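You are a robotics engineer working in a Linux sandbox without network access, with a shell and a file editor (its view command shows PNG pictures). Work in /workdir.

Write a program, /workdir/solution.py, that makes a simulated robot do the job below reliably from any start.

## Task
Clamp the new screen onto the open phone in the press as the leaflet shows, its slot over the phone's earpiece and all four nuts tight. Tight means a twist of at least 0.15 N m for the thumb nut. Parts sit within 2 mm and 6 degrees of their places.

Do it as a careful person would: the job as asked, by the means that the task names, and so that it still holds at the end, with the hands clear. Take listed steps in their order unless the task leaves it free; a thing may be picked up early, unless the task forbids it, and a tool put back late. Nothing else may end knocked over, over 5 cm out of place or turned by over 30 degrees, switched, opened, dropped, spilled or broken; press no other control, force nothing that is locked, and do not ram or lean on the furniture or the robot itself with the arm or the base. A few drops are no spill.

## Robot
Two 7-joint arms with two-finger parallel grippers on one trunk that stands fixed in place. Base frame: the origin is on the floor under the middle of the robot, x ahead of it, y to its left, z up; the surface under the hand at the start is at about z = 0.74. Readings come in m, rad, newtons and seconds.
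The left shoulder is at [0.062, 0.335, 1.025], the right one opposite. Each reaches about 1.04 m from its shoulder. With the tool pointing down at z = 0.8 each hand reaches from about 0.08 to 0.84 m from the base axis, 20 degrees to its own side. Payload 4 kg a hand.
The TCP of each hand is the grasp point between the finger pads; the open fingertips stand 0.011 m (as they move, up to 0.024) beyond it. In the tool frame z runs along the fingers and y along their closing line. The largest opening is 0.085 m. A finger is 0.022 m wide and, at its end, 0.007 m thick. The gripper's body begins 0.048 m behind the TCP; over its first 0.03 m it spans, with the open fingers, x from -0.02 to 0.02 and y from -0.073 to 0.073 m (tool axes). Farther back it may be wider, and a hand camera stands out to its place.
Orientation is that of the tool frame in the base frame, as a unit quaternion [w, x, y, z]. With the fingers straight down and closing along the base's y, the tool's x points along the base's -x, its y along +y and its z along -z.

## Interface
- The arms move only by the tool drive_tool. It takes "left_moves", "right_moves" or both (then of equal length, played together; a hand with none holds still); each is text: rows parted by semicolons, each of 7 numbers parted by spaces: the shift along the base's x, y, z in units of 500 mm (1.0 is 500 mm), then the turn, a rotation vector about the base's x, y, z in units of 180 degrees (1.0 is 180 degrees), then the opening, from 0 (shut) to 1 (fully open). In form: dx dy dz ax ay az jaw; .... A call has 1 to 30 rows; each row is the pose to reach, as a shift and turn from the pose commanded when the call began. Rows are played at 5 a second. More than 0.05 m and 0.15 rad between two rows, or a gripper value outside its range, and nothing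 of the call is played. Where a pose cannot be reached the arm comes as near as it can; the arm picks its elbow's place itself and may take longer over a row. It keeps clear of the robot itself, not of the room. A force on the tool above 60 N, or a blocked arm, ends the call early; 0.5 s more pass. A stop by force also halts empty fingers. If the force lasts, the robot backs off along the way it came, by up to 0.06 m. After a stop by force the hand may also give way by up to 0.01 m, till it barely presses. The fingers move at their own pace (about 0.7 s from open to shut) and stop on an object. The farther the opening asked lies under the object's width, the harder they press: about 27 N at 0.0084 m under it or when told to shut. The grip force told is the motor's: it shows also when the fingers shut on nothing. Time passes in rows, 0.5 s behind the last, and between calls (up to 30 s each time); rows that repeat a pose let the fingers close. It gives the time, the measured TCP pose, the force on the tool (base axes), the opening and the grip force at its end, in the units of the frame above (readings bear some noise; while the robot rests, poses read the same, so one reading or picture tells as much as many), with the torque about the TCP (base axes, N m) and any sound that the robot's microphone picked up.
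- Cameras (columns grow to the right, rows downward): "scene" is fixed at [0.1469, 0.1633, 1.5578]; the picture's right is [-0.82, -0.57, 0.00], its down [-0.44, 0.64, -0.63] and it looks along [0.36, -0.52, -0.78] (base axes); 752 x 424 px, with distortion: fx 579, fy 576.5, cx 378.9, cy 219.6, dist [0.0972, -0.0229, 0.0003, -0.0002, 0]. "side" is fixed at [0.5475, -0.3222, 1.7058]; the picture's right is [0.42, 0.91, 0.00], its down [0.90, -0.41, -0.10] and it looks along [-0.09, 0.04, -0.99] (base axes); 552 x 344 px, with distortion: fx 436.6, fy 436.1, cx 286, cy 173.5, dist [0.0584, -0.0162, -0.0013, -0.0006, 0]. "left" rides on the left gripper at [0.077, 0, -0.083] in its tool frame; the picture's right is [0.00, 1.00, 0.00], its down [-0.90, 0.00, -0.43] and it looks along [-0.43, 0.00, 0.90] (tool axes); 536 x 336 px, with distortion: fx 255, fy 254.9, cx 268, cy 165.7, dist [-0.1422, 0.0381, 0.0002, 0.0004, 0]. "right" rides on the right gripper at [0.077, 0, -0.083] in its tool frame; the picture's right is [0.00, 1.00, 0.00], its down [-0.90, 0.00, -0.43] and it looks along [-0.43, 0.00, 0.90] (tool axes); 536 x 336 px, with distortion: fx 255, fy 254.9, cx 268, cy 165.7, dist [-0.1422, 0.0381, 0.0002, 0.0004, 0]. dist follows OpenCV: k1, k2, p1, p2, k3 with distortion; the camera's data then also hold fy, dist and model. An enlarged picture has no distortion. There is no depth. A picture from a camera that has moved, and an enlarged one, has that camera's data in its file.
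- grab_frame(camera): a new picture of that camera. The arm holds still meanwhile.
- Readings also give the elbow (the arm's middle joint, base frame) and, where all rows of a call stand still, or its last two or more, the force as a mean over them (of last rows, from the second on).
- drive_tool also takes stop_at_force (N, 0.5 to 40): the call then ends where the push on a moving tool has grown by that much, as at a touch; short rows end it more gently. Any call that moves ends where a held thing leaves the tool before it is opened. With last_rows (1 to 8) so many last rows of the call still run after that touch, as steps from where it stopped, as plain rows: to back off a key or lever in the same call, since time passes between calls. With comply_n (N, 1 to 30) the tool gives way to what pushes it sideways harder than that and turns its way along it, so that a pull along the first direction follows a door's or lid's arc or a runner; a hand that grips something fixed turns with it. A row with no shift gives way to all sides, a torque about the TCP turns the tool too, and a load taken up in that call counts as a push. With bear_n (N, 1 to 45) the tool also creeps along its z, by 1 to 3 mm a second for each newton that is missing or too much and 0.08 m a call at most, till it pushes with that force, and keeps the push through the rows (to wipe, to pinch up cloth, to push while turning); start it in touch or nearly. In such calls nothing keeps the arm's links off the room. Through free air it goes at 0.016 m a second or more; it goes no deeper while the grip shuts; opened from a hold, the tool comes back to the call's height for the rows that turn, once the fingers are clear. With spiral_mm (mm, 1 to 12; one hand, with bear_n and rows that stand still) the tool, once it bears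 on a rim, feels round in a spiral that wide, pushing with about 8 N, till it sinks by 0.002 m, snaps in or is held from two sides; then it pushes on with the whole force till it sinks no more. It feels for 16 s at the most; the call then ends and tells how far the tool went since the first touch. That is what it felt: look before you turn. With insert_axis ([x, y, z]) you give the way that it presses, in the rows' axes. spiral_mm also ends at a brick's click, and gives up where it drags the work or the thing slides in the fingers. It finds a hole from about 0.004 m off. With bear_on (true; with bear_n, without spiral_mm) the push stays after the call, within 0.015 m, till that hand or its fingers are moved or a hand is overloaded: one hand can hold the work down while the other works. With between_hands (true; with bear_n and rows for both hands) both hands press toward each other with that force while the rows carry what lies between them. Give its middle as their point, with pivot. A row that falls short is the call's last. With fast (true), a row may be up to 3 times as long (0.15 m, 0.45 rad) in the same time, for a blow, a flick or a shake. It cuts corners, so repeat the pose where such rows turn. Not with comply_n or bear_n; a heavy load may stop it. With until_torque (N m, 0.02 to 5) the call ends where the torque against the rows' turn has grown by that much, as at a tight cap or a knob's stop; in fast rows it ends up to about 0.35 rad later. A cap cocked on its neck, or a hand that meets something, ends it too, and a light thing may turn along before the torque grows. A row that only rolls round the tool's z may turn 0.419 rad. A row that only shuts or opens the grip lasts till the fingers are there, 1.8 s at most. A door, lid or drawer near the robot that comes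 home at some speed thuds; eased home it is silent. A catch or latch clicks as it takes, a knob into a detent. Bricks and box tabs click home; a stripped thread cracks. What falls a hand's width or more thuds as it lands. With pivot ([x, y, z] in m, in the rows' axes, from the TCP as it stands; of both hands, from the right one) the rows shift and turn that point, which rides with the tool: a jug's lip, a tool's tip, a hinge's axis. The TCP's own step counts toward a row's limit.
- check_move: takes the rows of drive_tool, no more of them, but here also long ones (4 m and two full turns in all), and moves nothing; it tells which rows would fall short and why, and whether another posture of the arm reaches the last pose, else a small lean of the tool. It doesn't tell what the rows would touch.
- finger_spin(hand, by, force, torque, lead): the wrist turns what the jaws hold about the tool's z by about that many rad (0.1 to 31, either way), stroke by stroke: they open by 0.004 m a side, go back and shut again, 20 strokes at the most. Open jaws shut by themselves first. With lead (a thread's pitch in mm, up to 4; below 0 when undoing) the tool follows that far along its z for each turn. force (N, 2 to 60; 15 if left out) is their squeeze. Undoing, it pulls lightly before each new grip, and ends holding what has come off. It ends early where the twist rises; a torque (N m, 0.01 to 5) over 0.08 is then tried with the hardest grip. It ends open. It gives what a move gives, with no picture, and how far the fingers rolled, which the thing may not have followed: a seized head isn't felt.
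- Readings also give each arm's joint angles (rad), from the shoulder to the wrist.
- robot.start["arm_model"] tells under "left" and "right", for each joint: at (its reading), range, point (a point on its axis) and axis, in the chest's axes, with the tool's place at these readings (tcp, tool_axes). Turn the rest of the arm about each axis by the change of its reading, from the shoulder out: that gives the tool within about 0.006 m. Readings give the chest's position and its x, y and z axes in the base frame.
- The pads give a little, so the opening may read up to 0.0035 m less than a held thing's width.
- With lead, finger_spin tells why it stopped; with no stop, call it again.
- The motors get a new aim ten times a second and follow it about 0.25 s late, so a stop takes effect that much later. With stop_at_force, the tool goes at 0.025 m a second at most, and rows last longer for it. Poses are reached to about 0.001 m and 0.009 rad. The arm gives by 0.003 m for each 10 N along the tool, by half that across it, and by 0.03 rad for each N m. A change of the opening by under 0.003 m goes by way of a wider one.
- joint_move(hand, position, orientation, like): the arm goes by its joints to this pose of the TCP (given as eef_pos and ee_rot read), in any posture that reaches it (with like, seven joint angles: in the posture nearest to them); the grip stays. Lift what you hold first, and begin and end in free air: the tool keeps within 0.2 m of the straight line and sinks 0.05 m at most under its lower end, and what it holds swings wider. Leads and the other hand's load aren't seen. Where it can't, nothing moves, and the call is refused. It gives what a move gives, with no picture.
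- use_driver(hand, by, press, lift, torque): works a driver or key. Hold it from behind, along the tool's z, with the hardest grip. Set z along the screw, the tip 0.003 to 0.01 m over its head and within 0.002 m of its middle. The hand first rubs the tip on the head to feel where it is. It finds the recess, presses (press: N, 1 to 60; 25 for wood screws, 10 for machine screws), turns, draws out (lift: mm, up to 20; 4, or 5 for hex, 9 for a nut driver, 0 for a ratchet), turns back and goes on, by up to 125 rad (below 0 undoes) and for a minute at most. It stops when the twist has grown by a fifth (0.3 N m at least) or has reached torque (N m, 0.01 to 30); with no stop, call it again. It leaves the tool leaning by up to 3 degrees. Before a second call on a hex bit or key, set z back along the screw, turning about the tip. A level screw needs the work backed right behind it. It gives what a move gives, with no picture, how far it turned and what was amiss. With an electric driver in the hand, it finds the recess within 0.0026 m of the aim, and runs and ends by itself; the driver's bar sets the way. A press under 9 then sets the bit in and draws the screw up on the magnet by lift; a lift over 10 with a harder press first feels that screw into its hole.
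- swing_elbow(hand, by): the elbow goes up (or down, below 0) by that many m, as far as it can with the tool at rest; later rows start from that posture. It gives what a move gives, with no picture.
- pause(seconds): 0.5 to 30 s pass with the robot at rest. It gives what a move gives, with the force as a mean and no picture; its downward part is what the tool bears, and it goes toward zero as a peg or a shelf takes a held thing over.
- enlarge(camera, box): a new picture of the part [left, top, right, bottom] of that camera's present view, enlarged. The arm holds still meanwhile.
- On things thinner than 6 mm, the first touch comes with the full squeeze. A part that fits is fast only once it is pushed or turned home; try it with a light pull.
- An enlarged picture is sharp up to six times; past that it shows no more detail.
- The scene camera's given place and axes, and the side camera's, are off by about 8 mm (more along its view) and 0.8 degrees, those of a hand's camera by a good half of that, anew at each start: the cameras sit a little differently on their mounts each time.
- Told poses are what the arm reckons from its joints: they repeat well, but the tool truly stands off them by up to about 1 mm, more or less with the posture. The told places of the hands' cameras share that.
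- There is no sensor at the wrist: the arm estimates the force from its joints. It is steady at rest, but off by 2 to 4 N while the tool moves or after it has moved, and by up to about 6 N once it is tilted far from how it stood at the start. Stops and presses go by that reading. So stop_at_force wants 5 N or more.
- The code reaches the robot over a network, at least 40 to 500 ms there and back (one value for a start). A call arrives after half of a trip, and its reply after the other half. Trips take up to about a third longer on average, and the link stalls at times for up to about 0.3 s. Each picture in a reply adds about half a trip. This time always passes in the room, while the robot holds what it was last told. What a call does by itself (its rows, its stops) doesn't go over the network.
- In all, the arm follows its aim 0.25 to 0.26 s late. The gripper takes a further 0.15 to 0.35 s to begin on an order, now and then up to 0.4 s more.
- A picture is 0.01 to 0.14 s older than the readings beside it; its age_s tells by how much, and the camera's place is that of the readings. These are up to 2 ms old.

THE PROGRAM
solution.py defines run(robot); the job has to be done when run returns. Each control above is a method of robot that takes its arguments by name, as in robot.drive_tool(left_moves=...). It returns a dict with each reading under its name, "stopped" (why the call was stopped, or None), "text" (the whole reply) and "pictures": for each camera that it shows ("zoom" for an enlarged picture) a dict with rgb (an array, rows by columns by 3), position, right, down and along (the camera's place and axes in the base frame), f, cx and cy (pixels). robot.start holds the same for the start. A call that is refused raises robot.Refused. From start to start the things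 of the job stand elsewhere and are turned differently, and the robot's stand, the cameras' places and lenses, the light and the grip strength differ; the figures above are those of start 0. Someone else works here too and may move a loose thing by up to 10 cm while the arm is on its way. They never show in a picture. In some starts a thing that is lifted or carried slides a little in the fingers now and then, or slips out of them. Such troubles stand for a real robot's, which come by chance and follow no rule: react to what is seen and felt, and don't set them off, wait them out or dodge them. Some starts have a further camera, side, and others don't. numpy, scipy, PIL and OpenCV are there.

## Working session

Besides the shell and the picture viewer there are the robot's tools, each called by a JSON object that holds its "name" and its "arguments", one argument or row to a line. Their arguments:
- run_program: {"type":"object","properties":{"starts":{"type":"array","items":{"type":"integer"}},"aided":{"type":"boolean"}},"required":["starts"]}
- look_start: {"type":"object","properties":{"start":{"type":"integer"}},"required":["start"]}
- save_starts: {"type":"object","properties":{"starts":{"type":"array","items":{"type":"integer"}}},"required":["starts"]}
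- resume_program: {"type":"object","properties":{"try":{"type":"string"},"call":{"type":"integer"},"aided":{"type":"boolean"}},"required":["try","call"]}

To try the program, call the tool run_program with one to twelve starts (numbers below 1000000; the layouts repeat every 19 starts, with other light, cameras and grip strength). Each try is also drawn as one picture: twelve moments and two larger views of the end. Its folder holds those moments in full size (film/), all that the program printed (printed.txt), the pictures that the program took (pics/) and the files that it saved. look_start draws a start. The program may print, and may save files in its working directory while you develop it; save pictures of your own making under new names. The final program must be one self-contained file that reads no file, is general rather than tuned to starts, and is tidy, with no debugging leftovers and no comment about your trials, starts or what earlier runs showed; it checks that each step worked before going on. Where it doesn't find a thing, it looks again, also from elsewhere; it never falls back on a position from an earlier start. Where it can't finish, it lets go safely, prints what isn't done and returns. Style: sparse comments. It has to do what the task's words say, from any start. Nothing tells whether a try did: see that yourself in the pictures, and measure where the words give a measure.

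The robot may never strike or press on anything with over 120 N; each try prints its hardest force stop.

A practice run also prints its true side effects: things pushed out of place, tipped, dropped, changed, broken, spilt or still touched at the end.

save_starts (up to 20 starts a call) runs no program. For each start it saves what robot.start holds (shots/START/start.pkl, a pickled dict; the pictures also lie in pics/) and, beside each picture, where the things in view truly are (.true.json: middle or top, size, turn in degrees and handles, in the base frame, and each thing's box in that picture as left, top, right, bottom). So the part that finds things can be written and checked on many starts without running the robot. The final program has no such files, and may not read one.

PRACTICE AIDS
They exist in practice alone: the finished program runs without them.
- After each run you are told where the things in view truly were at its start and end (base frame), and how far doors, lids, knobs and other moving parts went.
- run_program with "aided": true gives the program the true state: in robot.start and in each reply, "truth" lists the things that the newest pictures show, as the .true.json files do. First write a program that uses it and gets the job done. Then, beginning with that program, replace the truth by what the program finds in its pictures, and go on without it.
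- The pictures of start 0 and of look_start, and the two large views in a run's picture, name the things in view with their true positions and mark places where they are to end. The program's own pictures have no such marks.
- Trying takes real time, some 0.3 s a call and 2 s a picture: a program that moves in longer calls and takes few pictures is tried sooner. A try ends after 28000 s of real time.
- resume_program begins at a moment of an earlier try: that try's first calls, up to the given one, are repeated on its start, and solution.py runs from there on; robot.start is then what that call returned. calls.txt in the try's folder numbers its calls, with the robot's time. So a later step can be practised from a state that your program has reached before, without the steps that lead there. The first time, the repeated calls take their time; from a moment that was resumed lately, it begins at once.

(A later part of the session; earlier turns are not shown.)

```bash
cd /workdir; cat src/g_grasp.py; sed -n 286,306p src/h_job.py
```

```text
HOVER, CARRY, RETREAT = 0.065, 0.045, 0.03
LEANS = sorted(itertools.product((0, 3, -3, 6, -6, 10, -10, 15, -15, 20, -20, 25, -25, 30, -30, 35, -35),
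                                 (0, 2, -2, 5, -5, 10, -10)), key=lambda lean: abs(lean[0]) + 3 * abs(lean[1]))


def grip_pose(kind, yaw, pitch, roll, height, shift):
    """The tool in the part's frame, with the fingertips' lowest corner that high over its underside."""
    pitch, roll = np.radians((pitch, roll))
    G = pose(turn=(0, pitch, 0)) @ pose(turn=(roll, 0, 0)) @ DOWN
    tips = apply(G, hand_hull(kind.width)[:4])
    corner = np.sign(pitch) * max(0, 0.011 - (kind.size[2] - height) / (3 * abs(np.tan(pitch)) + 1e-9)) * np.cos(pitch)
    G[:3, 3] = shift - tips[:, 0].mean() - corner, -tips[:, 1].mean(), height - tips[:, 2].min()
    return flat(0, 0, 0, yaw) @ G


def finger_room(points, tool, width, margin):
    """How far each finger can stand off a part of that width before it meets one of the points."""
    x, y, z = apply(inv(tool), points).T
    height = fingertip(width) - z
    near = (height > 0) & (np.abs(x) < np.interp(height, (0.022, 0.028), (0.011, 0.019)) + margin)
    thickness = np.interp(height, (0.003, 0.01, 0.022, 0.03, 0.06), (0.0075, 0.0125, 0.014, 0.028, 0.031))
    room = np.abs(y) - thickness - width / 2
    return np.array([room[near & (side * y > width / 2 - 0.003)].min(initial=0.02) for side in (-1, 1)])


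def strain(arm, T):
    """What it costs to hold the tool at T: a stretched or folded arm, a wrist far from its middle."""
    roll = (yaw_of(T) - arm.heading(T[:3, 3])) % (2 * np.pi) - np.pi
    stretch = arm.stretch(T)
    if not LEAST_REACH < stretch < FULL_REACH:
        return np.inf
    return 200 * max(0, stretch - REACH + 0.008, LEAST_REACH + 0.015 - stretch) + 0.15 * roll ** 2


def turns(kind, place):
    """The poses that count as the same place."""
    return [place @ flat(0, 0, 0, yaw) for yaw in np.arange(0, 6.28, kind.period or np.pi / 6)]


def feasible(arm, T, opening):
    """Whether the hand has room at T, with its body above the studs' height."""
    joints = arm.posture(T)
    body = apply(T, hand_hull(opening)[8:])[:, 2].min() - arm.bench.frame[2, 3]
    return joints is not None and body > STUD_TOP + 0.002 and arm.margins(joints, opening)[0] > -0.002


def cramped(arm, kind, tool):
    """Whether the fingers that hold a part there lack room between the press's guides and studs."""
    posts = apply(arm.bench.frame, PRESS.tops[PRESS.tops[:, 2] > 0.001])
    return kind not in DISC and finger_room(posts, tool, kind.width, 0).min() < 0.003


def best_turn(arm, kind, hold, place):
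    """The place, turned so that the hand can best bring a part there that it holds at hold; or None."""
    options = sorted(turns(kind, place), key=lambda P: strain(arm, raised(P @ inv(hold), 0.03)))
    return next((P for P in options if not cramped(arm, kind, P @ inv(hold))
                 and feasible(arm, P @ inv(hold), kind.width + 0.006)
                 and arm.posture(raised(P @ inv(hold), CARRY - arm.bench.height(P))) is not None), None)


def plan_grasp(arm, kind, T, obstacles, place):
    """The cheapest grasp of a part at T that also serves at its place: (cost, tool in its frame, opening) or None."""
    if abs(T[2, 1]) > 0.28:
        return None
    place = T if kind in RIGHTED else place
    obstacles = obstacles[np.linalg.norm(obstacles[:, :2] - T[:2, 3], axis=1) < 0.1]
    options = []
    for yaw in np.arange(0, 6.28, np.pi if kind.period else np.pi / 12):
        leans = []
        for pitch, roll in LEANS:
            if (kind.width + 0.015) * abs(np.sin(np.radians(roll))) < 0.65 * (kind.size[2] - kind.grips[0]):
                G = grip_pose(kind, yaw, pitch, roll, kind.grips[0], 0)
                clearance = arm.bench.clearance(apply(T @ G, hand_hull(kind.width + 0.008))).min()
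                cost = (0.1 * abs(pitch) + 0.3 * abs(roll) + 200 * max(0, 0.006 - clearance)
                        + max(strain(arm, raised(T @ G, up)) for up in (0, HOVER))
                        + min(strain(arm, raised(P @ G, 0.03)) for P in turns(kind, place)[::1 + 2 * (not kind.period)])
                        + 0.2 * np.linalg.norm(rotvec(T @ G @ inv(arm.aim))))
                leans.append((cost, pitch, roll))
            if len(leans) > 4 and min(leans)[0] < 0.1 * abs(pitch) + 0.3 * abs(roll):
                break
        for (cost, pitch, roll), height, shift in itertools.product(sorted(leans)[:3], kind.grips, kind.shifts):
            G = grip_pose(kind, yaw, pitch, roll, height, shift)
            room, wide = (finger_room(obstacles, T @ G, kind.width, margin) for margin in (0.8 * MM, 3 * MM))
            if room.min() > 1.2 * MM and cost < np.inf:
                gaps = np.minimum(room / 2, 4 * MM)
                gaps = np.minimum(gaps, gaps.min() + 3 * MM)
                cost += (500 * np.maximum(0, 7 * MM - room).sum() + 150 * np.clip(7 * MM - wide, 0, 7 * MM).sum()
                         + 500 * (height - kind.grips[0]) + 2 * abs(shift) / kind.shifts.max())
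                options.append((cost, G @ pose((0, (gaps[1] - gaps[0]) / 2, 0)), kind.width + gaps.sum()))
    for cost, G, opening in sorted(options, key=lambda option: option[0])[:60]:
        if (feasible(arm, T @ G, opening) and arm.posture(raised(T @ G, HOVER)) is not None
                and best_turn(arm, kind, inv(G), place) is not None):
            return cost, G, opening
    return None


def pushes(arm, kind, T, length):
    """Ways to push a part that far with shut fingers: the tool at the start, its shift and the part's pose after."""
    level, lowest = flat(*T[:3, 3], np.arctan2(T[1, 0], T[0, 0])), kind.corners(T)[:, 2].min()
    for side, slant, flip in itertools.product(range(4), (0, 0.55, -0.55), (0, np.pi)):
        half, facing = kind.size[side % 2] / 2, flat(0, 0, 0, side * np.pi / 2)
        edge = pose(apply(T @ facing, (-half, 0, 0)), rotvec(level @ facing))
        # A steep part would topple onto its face if pushed at its upper edge.
        if edge[2, 3] - T[2, 3] > 0.75 * half:
            continue
        along, aside = length * np.cos(slant), length * np.sin(slant)
        # The pushed side follows the fingers while the far side trails.
        after = edge @ flat(along, aside, 0, -np.arctan2(aside, 2 * half) * (half > 0.02)) @ inv(edge) @ level
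        for deeper in {0, min(0.008, round(edge[2, 3] - lowest, 3))}:
            tips = edge @ flat(-0.015, 0, max(0.001, kind.size[2] - 0.005) - deeper, flip)
            start = arm.within_reach(raised(tips @ DOWN, fingertip(0) + HOVER), tips[:3, 3] + HOVER * UP)
            start = raised(start, tips[2, 3] - apply(start, hand_hull(0)[:4])[:, 2].min())
            yield start, edge[:3, :3] @ (along + 0.004, aside, 0), after


def plan_push(arm, kind, T, obstacles, place):
    """The push after which a part is best gripped, or else lies freest: (cost, tool at its start, shift) or None."""
    blocking, inset = obstacles[obstacles[:, 2] > T[2, 3] + MM], min(0.003, arm.bench.inset(kind.corners(T)))
    options = []
    for length in (0.025, 0.05, 0.012, 0.08):
        for start, shift, after in pushes(arm, kind, T, length):
            way = [pose(shift * t) @ start for t in np.linspace(0, 1, 2 + int(length / 0.02))]
            if (arm.bench.inset(kind.corners(after)) > inset - MM
                    and min(finger_room(obstacles, P, 0, 2 * MM).min() for P in way) > MM
                    and all(feasible(arm, P, MM) for P in way + [raised(start, HOVER)])):
                gap = kind.gaps(after, blocking).min(initial=1.0)
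                grasp = gap > -2 * MM and plan_grasp(arm, kind, after, obstacles, place)
                cost = grasp[0] if grasp else 60 - 1000 * min(gap, 0.01)
                options.append((cost + strain(arm, start) + 100 * (start[2, 3] - T[2, 3]), start, shift))
        if any(option[0] < 40 for option in options):
            break
    return min(options, key=lambda option: option[0], default=None)


def nut_swings(kind, T):
    """Ways to swing a fallen nut a quarter turn toward upright: the tool's poses, and the nut's after them."""
    disc = DISC[kind]
    ways = [(np.pi, -1), (0, 1)] if kind is ON_EDGE else itertools.product(np.arange(12) * np.pi / 6, (-1, 1))
    for yaw, sense in ways:
        middle, pitches = T @ flat(0, 0, disc, yaw), np.radians(4 + sense * np.linspace(-45, 45, 16))
        slope = abs(pitches[0])
        # The pads take the disc near their lowest corner, which just clears the mat.
        offset = np.sign(pitches[0]) * (0.011 - (disc - 0.0005 - 0.002 * np.cos(slope)) / np.sin(slope))
        grip = DOWN @ pose((offset, 0, 0.002 - fingertip(kind.width)))
        poses = [middle @ pose(turn=(0, pitch, 0)) @ grip for pitch in pitches]
        yield poses[:1] + [raised(P, 0.02 - disc) for P in poses[1:]], middle @ flat(0, 0, -disc, np.pi * (sense < 0))


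def bar_swings(kind, T):
    """Ways to swing a fallen bar, end over end or sideways, until it topples onto its strip."""
    for half in (0, np.pi):
        if kind is STRIP_UP:
            start, grip = T @ flat(0, 0, 0, half), grip_pose(kind, 0, 50, 0, MM, 0.018)
            turn, drift = (0, -103, 0), (-0.03, 0, 0)
        else:
            start, grip = T, grip_pose(kind, half, 0, 0, 0.0125, 0)
            turn, drift = (42, 0, 0), (0, -0.008, 0)
        bars = [start @ pose(turn=np.radians(turn) * t) for t in np.linspace(0, 1, 16)]
        bars[1:] = [raised(P, T[2, 3] + 0.006 - kind.corners(P)[:, 2].min()) for P in bars[1:]]
        yield [P @ grip for P in bars], start @ pose(drift)


def room_to_swing(arm, poses, opening, obstacles):
    """Whether arm and hand can pass through these poses and draw back; the hand may be low over the mat alone."""
    hull, end = hand_hull(opening), [raised(poses[-1], -0.008) @ pose(-back * UP) for back in (0, RETREAT)]
    faces, way = ConvexHull(hull).equations, poses[:-1:5] + end
    _, y, z = np.vstack([apply(inv(arm.bench.frame) @ P, hull) for P in way]).T
    if not band(y[z < 0.012], -0.065, arm.bench.left + 0.02).all():
        return False
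    if any((apply(inv(P), obstacles[::3]) @ faces[:, :3].T + faces[:, 3]).max(1).min() < 0.006 for P in way):
        return False
    joints = arm.posture(raised(poses[0], HOVER))
    for P in poses + end:
        joints = arm.follow(joints, P) if arm.allows(joints) else None
        if joints is None or arm.margins(joints, opening)[0] < 0.01:
            return False
    return True


def plan_tip(arm, kind, T, obstacles):
    """Tool poses that swing a fallen part toward upright, and its pose after that; or None."""
    if kind in DISC:
        swings = nut_swings(kind, T)
    else:
        T = flat(*T[:2, 3], arm.bench.frame[2, 3] + kind.rest, yaw_of(T))
        swings = [(poses, after) for poses, after in bar_swings(kind, T) if arm.bench.inset(BAR.corners(after)) > 0
                  and min(BAR.gaps(P, obstacles).min() for P in (T, after)) > 0.004]
    rated = [(max(strain(arm, P) for P in poses[::5]), poses, after) for poses, after in swings]
    for cost, poses, after in sorted(rated, key=lambda option: option[0]):
        if cost < np.inf and room_to_swing(arm, poses, kind.width + 0.008, obstacles):
            return poses, after
    return None
                    return T
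        return None

    def put_back(self):
        """Sets down what the hand holds: a nut or bar on a free spot, anything else where it was taken from."""
        arm, part = self.arm, self.held
        if arm.grips:
            spot = None if part.kind in (PAD, PHONE, SCREEN) else self.free_spot()
            log(" spot", spot is not None and inv(self.bench.frame) @ spot)
            part = Part(part.kind, part.T if spot is None else spot)
            level = part.T @ inv(self.hold)
            if not (feasible(arm, level, arm.opening) and self.hover(level)) and arm.grips:
                self.rise()
                arm.go(pose((part.T - arm.tool @ self.hold)[:3, 3] * (1, 1, 0)) @ arm.aim)
        if arm.grips:
            arm.feel_down(arm.lowest - TABLE + 0.004, 7, 0.003)
            self.loose.append(part)
        self.let_go()

    def put(self, place, entry, floor):
        """Brings the held part to its place and lets go once it is down there.
```

```bash
cd /workdir; grep -v "notice \(nut\|bar\)" runs/041_start132/log.txt | cut -c1-190 | head -90; grep -c "notice screen" runs/041_start132/log.txt; grep "install" runs/041_start132/log.txt
```

```text
[4]   notice screen 1 [0.46] (25.6 -78.7 0.7 | -3.2 -1.3 -0.4)
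[6]   notice screen 1 [0.47, 0.11] (25.6 -78.2 0.7 | -3.6 -0.9 -1.0)
[7] install screen 296.6
[11]  seated 0.4333 (-0.3 -0.3 6.4 | -0.0 1.1 -0.0)
[13]  seated 0.2556 (-1.9 2.3 5.6 | -0.6 0.0 -0.0)
[13] install screen 307.1
[15]   notice screen 1 [0.93, 0.55, 0.42, 0.36, 0.32, 0.31] (24.7 -74.2 -5.3 | 7.7 1.4 -1.6)
[18]   notice screen 1 [0.88, 0.73] (25.7 -73.6 -2.3 | 10.2 0.2 -1.6)
[18]  grasp 3.3926 (-15.0 -0.3 19.1 | 180.0 -3.0 -0.0) 0.0625
[21]  low look 1.0 (26.0 -73.2 -1.7 | 11.0 0.0 -1.6) 
[24]  touched 0.0001
[26]  closed 0.0464 0.0 (13.9 1.1 27.8 | -179.9 -3.1 -0.0)
[26]  lost
[28] install screen 346.4
[32]   notice screen 1 [0.86, 0.82, 0.8, 0.79, 0.36, 0.36] (25.6 -73.7 -1.0 | 0.0 0.0 -1.5)
[35]   notice screen 1 [0.75, 0.75] (25.9 -73.3 -1.0 | 0.0 0.0 -1.7)
[35]  grasp 5.4095 (-15.0 -1.3 19.1 | 180.0 -3.0 -0.0) 0.0604
[38]  low look 0.7222 (26.1 -72.9 -3.3 | 1.1 -0.1 -1.8) 
[42]  closed 0.0488 4.6 (13.4 4.5 25.1 | 179.1 -2.8 0.5)
[42]  lost
[44] install screen 384.8
[48]   notice screen 1 [0.85, 0.81, 0.79, 0.36, 0.35, 0.34] (25.8 -73.6 -1.0 | 0.0 0.0 -1.4)
[51]   notice screen 1 [0.76, 0.75] (25.9 -73.3 -1.0 | 0.0 0.0 -1.7)
[51]  grasp 5.421 (-15.0 -1.3 19.1 | 180.0 -3.0 -0.0) 0.0604
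[51]  push 72.3842 (100.5 -75.4 24.2 | 180.0 0.0 -1.7) [-0.07324742 -0.03995536  0.        ]
[59] install screen 429.2
[63]   notice screen 1 [0.91, 0.83, 0.82, 0.76, 0.35, 0.31] (24.7 -74.3 -2.0 | 5.5 -0.4 -1.1)
[65]   notice screen 1 [0.94, 0.93, 0.55, 0.44, 0.35, 0.33] (24.3 -74.6 -3.7 | 9.9 0.6 -1.3)
[67]   notice screen 1 [0.88, 0.5, 0.45, 0.45, 0.45, 0.3] (24.2 -75.5 -2.3 | 11.9 0.2 -1.5)
[69]   notice screen 1 [0.6, 0.42, 0.38, 0.23, 0.2, 0.16] (24.6 -75.3 -2.6 | 11.9 -0.0 -1.1)
[71]   notice screen 1 [0.6, 0.2, 0.15, 0.12, 0.07, 0.01] (24.7 -74.3 -2.1 | 11.7 0.2 -1.3)
[73]   notice screen 1 [0.83, 0.81, 0.77, 0.77, 0.76, 0.37] (24.5 -74.6 -1.0 | 0.0 0.0 -1.6)
[75]   notice screen 1 [0.18]
[77]   notice screen 1 [0.19, 0.18, 0.17, 0.11]
[79]   notice screen 1 [0.89, 0.88, 0.49, 0.45, 0.44, 0.28] (23.8 -75.7 -3.7 | 10.7 0.5 -1.5)
[81]   notice screen 1 [0.83, 0.41, 0.4, 0.39, 0.36, 0.15] (24.3 -74.7 -2.4 | 11.7 0.1 -1.5)
[83]   notice screen 1 [0.93, 0.92, 0.51, 0.28, 0.27, 0.25] (24.9 -74.4 -2.1 | 11.6 -0.1 -1.4)
[85]   notice screen 1 [0.9, 0.75, 0.45, 0.27, 0.25, 0.24] (24.8 -74.3 -2.0 | 11.7 0.1 -1.5)
[87]   notice screen 1 [0.59, 0.21, 0.2, 0.11, 0.1, 0.09] (24.7 -74.7 -1.4 | 12.5 -0.2 -1.3)
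[89]   notice screen 1 [0.57, 0.31, 0.2, 0.17, 0.07] (25.0 -74.7 -1.4 | 12.4 -0.2 -0.9)
[91]   notice screen 1 [0.73, 0.46, 0.42, 0.41, 0.37, 0.35] (24.9 -74.4 -1.6 | 12.0 0.0 -1.4)
[93]   notice screen 1 [0.6, 0.42, 0.41, 0.35, 0.25, 0.19] (25.1 -74.3 -2.0 | 12.0 0.0 -1.4)
[95]   notice screen 1 [0.5, 0.24, 0.16, 0.15, 0.14, 0.03] (24.8 -74.5 -2.0 | 12.1 0.0 -1.4)
[97]   notice screen 1 []
[99]   notice screen 1 [0.88, 0.5, 0.44, 0.4, 0.39, 0.26] (24.6 -74.6 -1.8 | 12.1 0.0 -1.5)
[101]   notice screen 1 [0.78, 0.46, 0.44, 0.33, 0.33, 0.26] (25.0 -74.5 -2.0 | 12.1 -0.2 -1.3)
[104]   notice screen 1 [0.88, 0.71] (25.0 -74.1 -1.6 | 11.6 -0.4 -1.4)
[104]  grasp 3.205 (-15.0 0.0 20.9 | 180.0 -3.0 -0.0) 0.063
[107]  low look 1.0 (25.1 -74.1 -1.6 | 11.6 -0.1 -1.4) 
[110]  closed 0.0491 3.1 (11.7 -1.7 27.8 | -179.7 -3.2 -0.3)
[110]  lost
[112] install screen 734.5
[116]   notice screen 1 [0.82, 0.76, 0.74, 0.73, 0.73, 0.72] (24.1 -71.5 -1.0 | 0.0 0.0 1.0)
[118]   notice screen 1 [0.93, 0.87, 0.87, 0.73, 0.64, 0.48] (23.7 -71.9 -2.6 | 11.0 0.8 1.1)
[120]   notice screen 1 [0.86, 0.5, 0.3, 0.29, 0.24, 0.23] (23.7 -72.5 -0.6 | 15.9 0.5 0.6)
[122]   notice screen 1 [0.6, 0.44, 0.39, 0.22, 0.11] (24.2 -72.2 -0.9 | 16.0 0.2 0.9)
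[124]   notice screen 1 [0.6, 0.15, 0.12, 0.07, 0.06, 0.01] (24.3 -71.1 -0.0 | 15.5 0.5 0.9)
[126]   notice screen 1 [0.84, 0.79, 0.78, 0.78, 0.78, 0.78] (24.2 -71.5 -1.0 | 0.0 0.0 0.6)
[128]   notice screen 1 []
[130]   notice screen 1 [0.18, 0.17, 0.14, 0.13, 0.11]
[132]   notice screen 1 [0.56, 0.51, 0.3, 0.26, 0.26, 0.24] (24.1 -74.0 0.3 | 6.1 -1.2 2.3)
[134]   notice screen 1 [0.57, 0.56, 0.39, 0.24, 0.21, 0.18] (24.0 -75.0 -1.8 | 6.1 0.7 0.8)
[136]   notice screen 1 [0.92, 0.85, 0.6, 0.55, 0.3, 0.29] (24.2 -71.9 -2.4 | 14.0 1.2 0.8)
[138]   notice screen 1 [0.86, 0.57, 0.43, 0.33, 0.25, 0.25] (24.2 -71.6 -0.5 | 15.8 0.5 0.7)
[140]   notice screen 1 [0.57, 0.18, 0.15, 0.15] (24.2 -72.0 0.0 | 16.6 0.0 0.8)
[142]   notice screen 1 [0.57, 0.11, 0.08, 0.07] (24.4 -71.9 0.0 | 16.5 0.0 1.3)
[144]   notice screen 1 [0.62, 0.48, 0.39, 0.25, 0.14] (24.6 -71.4 0.1 | 16.0 0.2 0.8)
[146]   notice screen 1 [0.6, 0.41, 0.4, 0.39, 0.22, 0.15] (24.9 -71.3 -0.3 | 16.0 0.2 0.9)
[148]   notice screen 1 [0.5, 0.33, 0.17, 0.15, 0.1] (24.7 -71.6 -0.3 | 16.2 0.0 0.9)
[150]   notice screen 1 [0.14, 0.13, 0.12]
[152]   notice screen 1 [0.87, 0.45, 0.44, 0.39, 0.27, 0.25] (24.3 -71.7 0.2 | 16.1 0.1 0.9)
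[154]   notice screen 1 [0.78, 0.37, 0.28, 0.22, 0.2, 0.15] (24.2 -71.8 -0.1 | 16.1 -0.0 0.9)
[157]   notice screen 1 [0.88, 0.66] (24.6 -71.2 -0.5 | 15.8 0.1 0.9)
[157]  grasp 2.014 (-14.0 0.0 18.5 | 180.0 0.0 -0.0) 0.063
[160]  low look 1.0 (24.5 -71.1 -0.1 | 15.7 0.1 0.9) 
[164]  closed 0.0485 4.2 (13.9 -7.3 22.6 | -179.2 -0.3 -0.1)
[164]  lost
[166] install screen 1016.1
[170]   notice screen 1 [0.86, 0.85, 0.8, 0.79, 0.79, 0.54] (24.3 -71.7 -1.0 | 0.0 0.0 0.8)
[172]   notice screen 1 [0.93, 0.86, 0.86, 0.66, 0.63, 0.43] (23.7 -72.3 -3.6 | 10.2 1.0 0.8)
[174]   notice screen 1 [0.86, 0.51, 0.46, 0.29, 0.26, 0.24] (24.1 -72.7 -1.7 | 14.1 0.4 0.5)
[176]   notice screen 1 [0.6, 0.43, 0.39, 0.27, 0.1] (24.1 -72.7 -1.8 | 14.1 -0.0 1.0)
[178]   notice screen 1 [0.6, 0.16, 0.15, 0.13, 0.05, 0.02] (24.6 -71.8 -2.0 | 14.1 0.1 0.7)
[180]   notice screen 1 [0.82, 0.82, 0.78, 0.78, 0.77, 0.77] (24.0 -71.8 -1.0 | 0.0 0.0 0.4)
[182]   notice screen 1 []
[184]   notice screen 1 [0.18, 0.18, 0.16, 0.12]
[186]   notice screen 1 [0.88, 0.55, 0.53, 0.5, 0.37, 0.27] (23.1 -73.4 -3.6 | 12.5 0.8 0.6)
[188]   notice screen 1 [0.81, 0.57, 0.55, 0.44, 0.31, 0.24] (24.4 -72.0 -1.8 | 13.9 0.4 0.6)
[190]   notice screen 1 [0.93, 0.91, 0.87, 0.52, 0.36, 0.32] (24.1 -71.9 -2.0 | 12.4 0.6 0.7)
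[192]   notice screen 1 [0.87, 0.56, 0.55, 0.44, 0.37, 0.25] (24.5 -71.8 -1.4 | 13.9 0.5 0.6)
344
[7] install screen 296.6
[13] install screen 307.1
[28] install screen 346.4
[44] install screen 384.8
[59] install screen 429.2
[112] install screen 734.5
[166] install screen 1016.1
[219] install screen 1294.5
[273] install screen 1587.1
[327] install screen 1885.8
[381] install screen 2175.2
[435] install screen 2530.5
[489] install screen 2916.4
[547] install screen 3215.1
[601] install screen 3516.1
[657] install screen 3859.8
[711] install screen 4177.2
[765] install screen 4480.7
[820] install screen 4786.8
[874] install screen 5090.5
```

```bash
cd /workdir; cat src/a_base.py src/e_arm.py src/f_setup.py
```

```text
"""Clamp a new screen onto an open phone in a four-stud press, with one arm and its hand camera.

Poses are 4x4 matrices. The press frame lies on the plate's top, x toward the leaflet.
A part's frame lies in the middle of its underside, x along its length, toward the earpiece.
"""
import itertools

import cv2
import numpy as np
from scipy.ndimage import map_coordinates
from scipy.spatial import ConvexHull
from scipy.spatial.transform import Rotation

MM = 1e-3
TABLE = 0.74
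PLATE_HEIGHT = 14 * MM
STUD_X, STUD_Y, STUD_TOP = 34.2 * MM, 42.25 * MM, 34 * MM
GUIDE_TOP = 8.55 * MM
MAX_OPENING = 0.085
LEAST_REACH, REACH, FULL_REACH = 0.27, 0.718, 0.732
WRIST = 0.31
UP = np.array([0.0, 0.0, 1.0])


class Trouble(Exception):
    """A step that cannot be finished."""


def pose(p=(0, 0, 0), turn=(0, 0, 0)):
    T = np.eye(4)
    T[:3, :3] = cv2.Rodrigues(np.asarray(turn, float))[0]
    T[:3, 3] = p
    return T


def flat(x, y, z, yaw=0.0):
    return pose((x, y, z), (0, 0, yaw))


def inv(T):
    out = np.eye(4)
    out[:3, :3] = T[:3, :3].T
    out[:3, 3] = -T[:3, :3].T @ T[:3, 3]
    return out


def apply(T, P):
    return np.asarray(P) @ T[:3, :3].T + T[:3, 3]


def raised(T, dz):
    return pose((0, 0, dz)) @ T


def rotvec(R):
    return Rotation.from_matrix(R[:3, :3]).as_rotvec()


def yaw_of(T):
    return np.arctan2(-T[0, 1], T[1, 1])


def tilt_of(T):
    return np.arccos(min(1.0, abs(T[2, 2])))


def unit(v):
    return v / (np.linalg.norm(v, axis=-1, keepdims=True) + 1e-12)


def ramp(x, low, high):
    return np.clip((x - low) / (high - low), 0, 1)


def fingertip(opening):
    """How far the fingertips stand beyond the TCP; they swing on parallel links."""
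    return np.sqrt(0.05715 ** 2 - (0.03706 - (MAX_OPENING - opening) / 2) ** 2) - 0.0327


DOWN = pose(turn=(0, np.pi, 0))


def hand_hull(opening):
    """Outer points of the fingers (the first eight), the gripper's body and the camera, in the tool frame."""
    half, tip = opening / 2, fingertip(opening)
    points = [(0.011, half + 0.008, tip), (-0.011, half + 0.008, tip), (0.017, half + 0.028, tip - 0.035),
              (-0.017, half + 0.028, tip - 0.035), (0.02, 0.06 + 0.3 * half, -0.06), (-0.02, 0.06 + 0.3 * half, -0.06),
              (0.105, 0.02, -0.078), (0.075, 0.02, -0.066), (0.092, 0.047, -0.122), (-0.06, 0.022, -0.075)]
    return np.array([(x, side * y, z) for x, y, z in points for side in (-1, 1)])


class Bench:
    """The press, the wall on its right, the leaflet leaning behind it and the box to the left of that."""

    def __init__(self, frame):
        self.frame = frame
        self.wall, self.leaflet, self.left, self.front = -0.243, 0.115, 0.255, -0.195

    def at(self, x, y, z, yaw=0.0):
        return self.frame @ flat(x, y, z, yaw)

    def height(self, T):
        return T[2, 3] - self.frame[2, 3]

    def clearance(self, points):
        x, y, z = apply(inv(self.frame), points).T
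        z = z + PLATE_HEIGHT
        leaflet = 0.777 * (self.leaflet - x) + 0.63 * z
        crate = np.max([self.leaflet - 0.01 - x, self.left + 0.015 - y, z - 0.08], axis=0)
        return np.min([y - self.wall, leaflet, crate], axis=0)

    def inset(self, points):
        """How far the points lie within the work area."""
        x, y, _ = apply(inv(self.frame), points).T
        return np.min([self.clearance(points), x - self.front, self.left - y])


class Arm:
    def __init__(self, robot, side):
        start = robot.start
        self.robot, self.side, self.reply = robot, side, start
        self.model = {k: np.array(v) for k, v in start["arm_model"][side].items()}
        self.chest = pose(start["chest position"])
        self.chest[:3, :3] = np.array(start["chest axes"]).T
        self.shoulder = apply(self.chest, self.model["point"][1])
        self.aim, self.jaw = self.tool, min(self.opening, MAX_OPENING)
        self.lens = View(start["pictures"][side])
        self.camera, self.mount = inv(self.tool) @ self.lens.told, np.eye(4)
        self.bench, self.load = None, np.zeros((0, 3))

    def read(self, name):
        return np.array(self.reply[self.side + "_" + name])

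    @property
    def tool(self):
        return pose(self.read("eef_pos"), Rotation.from_quat(np.roll(self.read("ee_rot"), -1)).as_rotvec())

    @property
    def opening(self):
        return float(self.read("opening"))

    @property
    def tips(self):
        """The height of the fingertips' lowest corner."""
        return apply(self.tool, hand_hull(self.opening)[:4])[:, 2].min()

    @property
    def lowest(self):
        """The height of the lowest corner of the hand and its load."""
        return apply(self.tool, np.vstack([hand_hull(self.opening), self.load]))[:, 2].min()

    @property
    def grips(self):
        return self.read("grasp_force") > 5

    def heading(self, point):
        return np.arctan2(*(point - self.shoulder)[1::-1])

    def stretch(self, T):
        return np.linalg.norm(apply(T, (0, 0, -WRIST)) - self.shoulder)

    def forward(self, joints):
        """The tool's pose, and each joint's point and axis."""
        T, points, axes = self.chest, [], []
        for point, axis, angle in zip(self.model["point"], unit(self.model["axis"]), joints - self.model["at"]):
            points.append(apply(T, point))
            axes.append(T[:3, :3] @ axis)
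            T = T @ pose(point, axis * angle) @ pose(-point)
        tool = pose(self.model["tcp"])
        tool[:3, :3] = self.model["tool_axes"].T
        return T @ tool, np.array(points), np.array(axes)

    def follow(self, joints, T, movable=1):
        """The joint angles for T that need the least motion from these, as the arm takes them in rows; or None."""
        for _ in range(40):
            now, points, axes = self.forward(joints)
            error = np.r_[T[:3, 3] - now[:3, 3], 0.3 * rotvec(T @ inv(now))]
            if np.abs(error).max() < 1e-4:
                return joints
            J = np.r_[np.cross(axes, now[:3, 3] - points).T, 0.3 * axes.T] * movable
            change = J.T @ np.linalg.solve(J @ J.T + 1e-5 * np.eye(6), error)
            joints = joints + change * min(1, 0.3 / np.abs(change).max())
            joints[3] = max(joints[3], 0.05)
        return None

    def solve(self, T, swing):
        """Joint angles for T with the elbow up, and swung inward by that angle; or None."""
        sign = np.sign(self.model["axis"][0][2])
        heading = self.heading(apply(T, (0, 0, -WRIST))) - yaw_of(self.chest)
        roll = (yaw_of(T) - yaw_of(self.chest) - heading) % (2 * np.pi) - np.pi
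        guess = np.array([sign * heading + swing, 0.7, swing, 1.4, 0, 1.0, sign * roll])
        joints = self.follow(guess, T, np.arange(7) != 2)
        return None if joints is None else np.r_[joints[:6], (joints[6] + np.pi) % (2 * np.pi) - np.pi]

    def allows(self, joints):
        """Whether these are joint angles within their ranges and with the elbow off the wall."""
        low, high = self.model["range"].T
        if joints is None or (joints < low + 0.07).any() or (joints > high - 0.07).any():
            return False
        return self.bench is None or apply(inv(self.bench.frame), self.forward(joints)[1][3])[1] > self.bench.wall + 0.13

    def margins(self, joints, opening=None):
        """The room from hand, load, wrist and elbow to the bench's surroundings, and their lowest height."""
        tool, points, _ = self.forward(joints)
        hull = apply(tool, np.vstack([hand_hull(opening or self.jaw), self.load]))
        if self.bench is None:
            return 1.0, hull[:, 2].min()
        links = apply(inv(self.bench.frame), points[[3, 5]])[:, 1] - self.bench.wall - (0.11, 0.06)
        return min(self.bench.clearance(hull).min(), links.min()), hull[:, 2].min()

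    def posture(self, T):
        """Allowed joint angles for T, or None."""
        if self.stretch(T) > FULL_REACH:
            return None
        return next(filter(self.allows, (self.solve(T, swing) for swing in (0.3, 0.6, 0.9, 0.0, 1.2))), None)

    def within_reach(self, T, pivot, reach=REACH - 0.005):
        """T, leaning about the pivot toward the shoulder as far as the arm needs."""
        axis = unit(np.cross(UP, self.shoulder - pivot))
        for lean in np.radians(np.arange(46)):
            leaning = pose(pivot, axis * lean) @ pose(-pivot) @ T
            if self.stretch(leaning) < reach:
                break
        return leaning

    def route(self, goal):
        """Postures that lead to the goal, if any; with a detour where the direct way sags or nears the wall."""
        start = self.read("joint angles")
        middle = (start + goal) / 2
        enough = np.min([self.margins(start), self.margins(goal), (0.015, TABLE + 0.09)], axis=0)
        detours = sorted(itertools.product((0, 0.2, -0.2, 0.45, -0.45, 0.8, -0.8), (0, 0.02, 0.05, 0.12, 0.25)),
                         key=lambda d: abs(d[0]) + 3 * d[1])
        best = np.inf, None
        for turn, lift in detours:
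            route = [middle + np.r_[turn, -lift * np.sign(middle[1]), np.zeros(5)], goal][not (turn or lift):]
            path = np.vstack([np.linspace(a, b, 9) for a, b in zip([start] + route, route)])
            lack = (enough - np.min([self.margins(joints) for joints in path], axis=0)).max()
            best = min(best, (lack, route), key=lambda option: option[0])
            if lack < 0.002:
                break
        return best[1] if best[0] < 0.015 else []

    def travel(self, T):
        """Goes to T by the joints. False if there is no clear way or the arm was stopped."""
        goal = self.posture(T)
        route = [] if goal is None else self.route(goal)
        for joints in route:
            P = T if joints is goal else self.forward(joints)[0]
            rotation = np.roll(Rotation.from_matrix(P[:3, :3]).as_quat(), 1)
            try:
                self.reply = self.robot.joint_move(hand=self.side, position=P[:3, 3].tolist(),
                                                   orientation=rotation.tolist(), like=joints.tolist())
            except self.robot.Refused:
                log(" REFUSED", _tb.format_exc()[-300:])
                return False
            self.aim = self.tool if self.reply["stopped"] else P
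            if self.reply["stopped"]:
                log(" STOPPED", self.reply["stopped"])
                return False
        log(" NOWAY", goal, T) if not route else None
        return bool(route)

    def drive(self, poses, **options):
        """Plays one row for each pose. False if the call was stopped."""
        start = self.aim
        rows = [np.r_[(P[:3, 3] - start[:3, 3]) / 0.5, rotvec(P @ inv(start)) / np.pi, self.jaw / MAX_OPENING]
                for P in poses]
        text = ";".join(" ".join("%.6f" % value for value in row) for row in rows)
        self.reply = self.robot.drive_tool(**{self.side + "_moves": text}, **options)
        stop = self.reply["stopped"] or ""
        self.aim = self.tool if stop or "bear_n" in options else poses[-1]
        if "row's line" in stop:
            way = unit(poses[-1][:3, 3] - start[:3, 3])
            self.aim = pose(start[:3, 3] + way * (way @ (self.tool - start)[:3, 3]), rotvec(poses[-1]))
        return not stop

    def go(self, T, step=0.02, hold=0, **options):
        shift, turn = (T - self.aim)[:3, 3], rotvec(T @ inv(self.aim))
        count = int(np.clip(np.ceil(max(np.linalg.norm(shift) / step, np.linalg.norm(turn) / 0.1)), 1, 30 - hold))
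        base = pose(turn=rotvec(self.aim))
        poses = [pose(self.aim[:3, 3] + shift * t, turn * t) @ base for t in np.arange(1, count + 1) / count]
        return self.drive(poses + [T] * hold, **options)

    def set_jaw(self, opening, hold=1):
        self.jaw = float(np.clip(opening, 0, MAX_OPENING))
        return self.go(self.aim, hold=hold)

    def settle(self, T, arm_length=0.0, tolerance=0.5 * MM):
        """Goes to T, and approaches it anew while the joints' play leaves the tool too far off."""
        done = self.go(T, hold=1)
        for angle in (0, 3, 1.5, 4.5, 0.7):
            error = np.linalg.norm((self.tool - T)[:2, 3]) + arm_length * abs(rotvec(self.tool @ inv(T))[2])
            if not done or error < tolerance:
                break
            aside = pose(T[:3, 3] + np.array([np.cos(angle), np.sin(angle), 2]) * 2 * MM, (0, 0, 0.03 * np.cos(angle)))
            done = self.drive([aside @ pose(turn=rotvec(T))] * 2 + [T] * 2)
        return done

    def feel_down(self, distance, force=6.0, step=1.2 * MM):
        """Lowers the tool until it touches. True if it did."""
        return not self.go(raised(self.aim, -distance), step, stop_at_force=force)

    def look(self, points=None):
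        """The hand camera's picture, enlarged to take in the points."""
        if points is None:
            picture = self.robot.grab_frame(camera=self.side)["pictures"][self.side]
        else:
            self.lens.T = self.tool @ self.camera @ self.mount
            uv, size = self.lens.project(points), self.lens.size
            half = size / 2 * np.clip(((np.ptp(uv, axis=0) + 16) / size).max(), 0.2, 0.98)
            middle = np.clip((uv.min(0) + uv.max(0)) / 2, half, size - half)
            corners = [int(v) for v in np.r_[middle - half, middle + half]]
            picture = self.robot.enlarge(camera=self.side, box=corners)["pictures"]["zoom"]
        return View(picture, self.tool, self.opening, self.mount)


def spot_press(view, middle=(0.5, 0.0), span=(0.7, 0.95), cell=3 * MM, heights=(0,)):
    """The press in a view, facing away from the robot, with its score."""
    charts = (Map(view, flat(0, 0, TABLE + PLATE_HEIGHT + PRESS.face + height), np.subtract(middle, span),
                  np.add(middle, span), cell) for height in heights)
    score, T = max((match(chart, PRESS)[0] for chart in charts), key=lambda found: found[0])
    return score, T @ flat(0, 0, 0, np.pi * (T[:2, 0] @ T[:2, 3] < 0))


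def find_press(robot, arms):
    """Looks in the start's pictures first, then from other places with each hand."""
    by_side = {arm.side: arm for arm in arms}
    views = [View(picture, by_side[name].tool, by_side[name].opening) if name in by_side else View(picture)
             for name, picture in robot.start["pictures"].items()]
    score, T = max((spot_press(view) for view in views), key=lambda found: found[0])
    for (x, y), arm in itertools.product(((0.4, 0.25), (0.55, 0.3), (0.4, 0.08), (0.3, 0.3)), arms):
        if score > 0.5:
            break
        arm.go(pose((x, y * np.sign(arm.shoulder[1]), 1.1)) @ pose(turn=rotvec(arm.aim)), 0.04)
        views = [arm.look(), View(robot.grab_frame(camera="scene")["pictures"]["scene"])]
        score, T = max((spot_press(view) for view in views), key=lambda found: found[0])
    if score <= 0.5:
        raise Trouble("the press is nowhere to be seen")
    return T


def park(idle, working, bench):
    """Draws the idle hand back to its own shoulder if it is near the other arm's way."""
    zone = [bench.at(x, y, 0)[:2, 3] for x in (-0.2, 0.1) for y in (-0.17, 0.05, 0.27)]
    way = np.vstack([np.linspace(working.shoulder[:2], point, 12) for point in zone])
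    place = np.array([0.27, 1.02 * idle.shoulder[1], max(1.08, idle.tool[2, 3])])
    room, room_there = (np.linalg.norm(way - point[:2], axis=1).min() for point in (idle.tool[:3, 3], place))
    if room > min(0.4, room_there) or bench.clearance([place])[0] < 0.14 and room > 0.2:
        return
    yaw = yaw_of(idle.tool) + idle.heading(place) - idle.heading(idle.tool[:3, 3])
    if not any(idle.travel(flat(*place, yaw + turn) @ DOWN) for turn in (0, 1, -1)) and room < 0.2:
        raise Trouble("the idle arm can't get out of the way")


def calibrate(arm, bench):
    """Finds the press and the camera's true seat together, from views all around and a touch."""
    heading = arm.heading(bench.frame[:3, 3])
    side = np.sign((yaw_of(arm.tool) - heading + np.pi) % (2 * np.pi) - np.pi) or 1.0
    views, seen, slack = [], [], (15, 15, 0.1, 0.05, 0.05, 4)
    for height, turn, aside in ((0.17, 0.7, 0), (0.09, 1.6, 0.05), (0.09, 2.9, -0.06), (0.09, 3.4, 0.06),
                                (0.09, 4.7, -0.05)):
        x, y, z = bench.frame[:3, 3]
        T = flat(x, y, z + height, heading + side * turn) @ DOWN @ pose((0, aside, 0))
        if not arm.travel(arm.within_reach(T, T[:3, 3])):
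            continue
        view = arm.look(PRESS.corners(bench.frame, 0.005 if seen else 0.04))
        score, T = spot_press(view, (x, y), (0.17, 0.17), 1.5 * MM, (0,) if seen else (0, -0.011, 0.011))
        T, agree = fit(PRESS, [view], T, (5, 5, 8, 1.5, 1.5, 4), (4, 3, 2, 1))
        log("press view", score, agree, T)
        if score > 0.4 and agree > 0.3:
            views.append(view)
            seen.append(inv(view.T) @ T)
            bench.frame, _, arm.mount = fit(PRESS, views, flat(*T[:2, 3], z, yaw_of(T)), slack, (1.5, 1.5, 1), seen)
    if len(views) < 3:
        raise Trouble("the press is not seen well enough")
    if not arm.travel(bench.at(0, 0, 0.06, np.pi) @ DOWN):
        raise Trouble("the arm has no way to the press")
    arm.set_jaw(0.02)
    arm.go(bench.at(0, 0, 0.012 + fingertip(0.02), np.pi) @ DOWN)
    if not arm.feel_down(0.024):
        raise Trouble("the press's plate is not where it was seen")
    bench.frame[2, 3] = arm.tips
    arm.go(bench.at(0, 0, 0.075, np.pi) @ DOWN)
    bench.frame, agree, arm.mount = fit(PRESS, views, bench.frame, slack, (1.5, 1.5, 1, 0.7, 0.6), seen)
    log("press", agree, bench.frame, "mount", arm.mount)
    if agree < 0.4:
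        raise Trouble("the press is not seen well enough")


def gaze(arm, point, distance, yaw):
    """Brings the hand camera to look at a point from that far, turned as near to yaw as there is room."""
    for turn in (0, 0.6, -0.6, 1.3, -1.3, 2.0, -2.0):
        T = flat(0, 0, 0, yaw + turn) @ DOWN
        T[:3, 3] = point - apply(T @ arm.camera, (0, -0.12 * distance, distance))
        T = arm.within_reach(T, point)
        joints = arm.posture(T)
        if joints is not None and arm.margins(joints, MAX_OPENING)[0] > 0.01 and arm.travel(T):
            return arm.jaw == MAX_OPENING or arm.set_jaw(MAX_OPENING)
    return False
```

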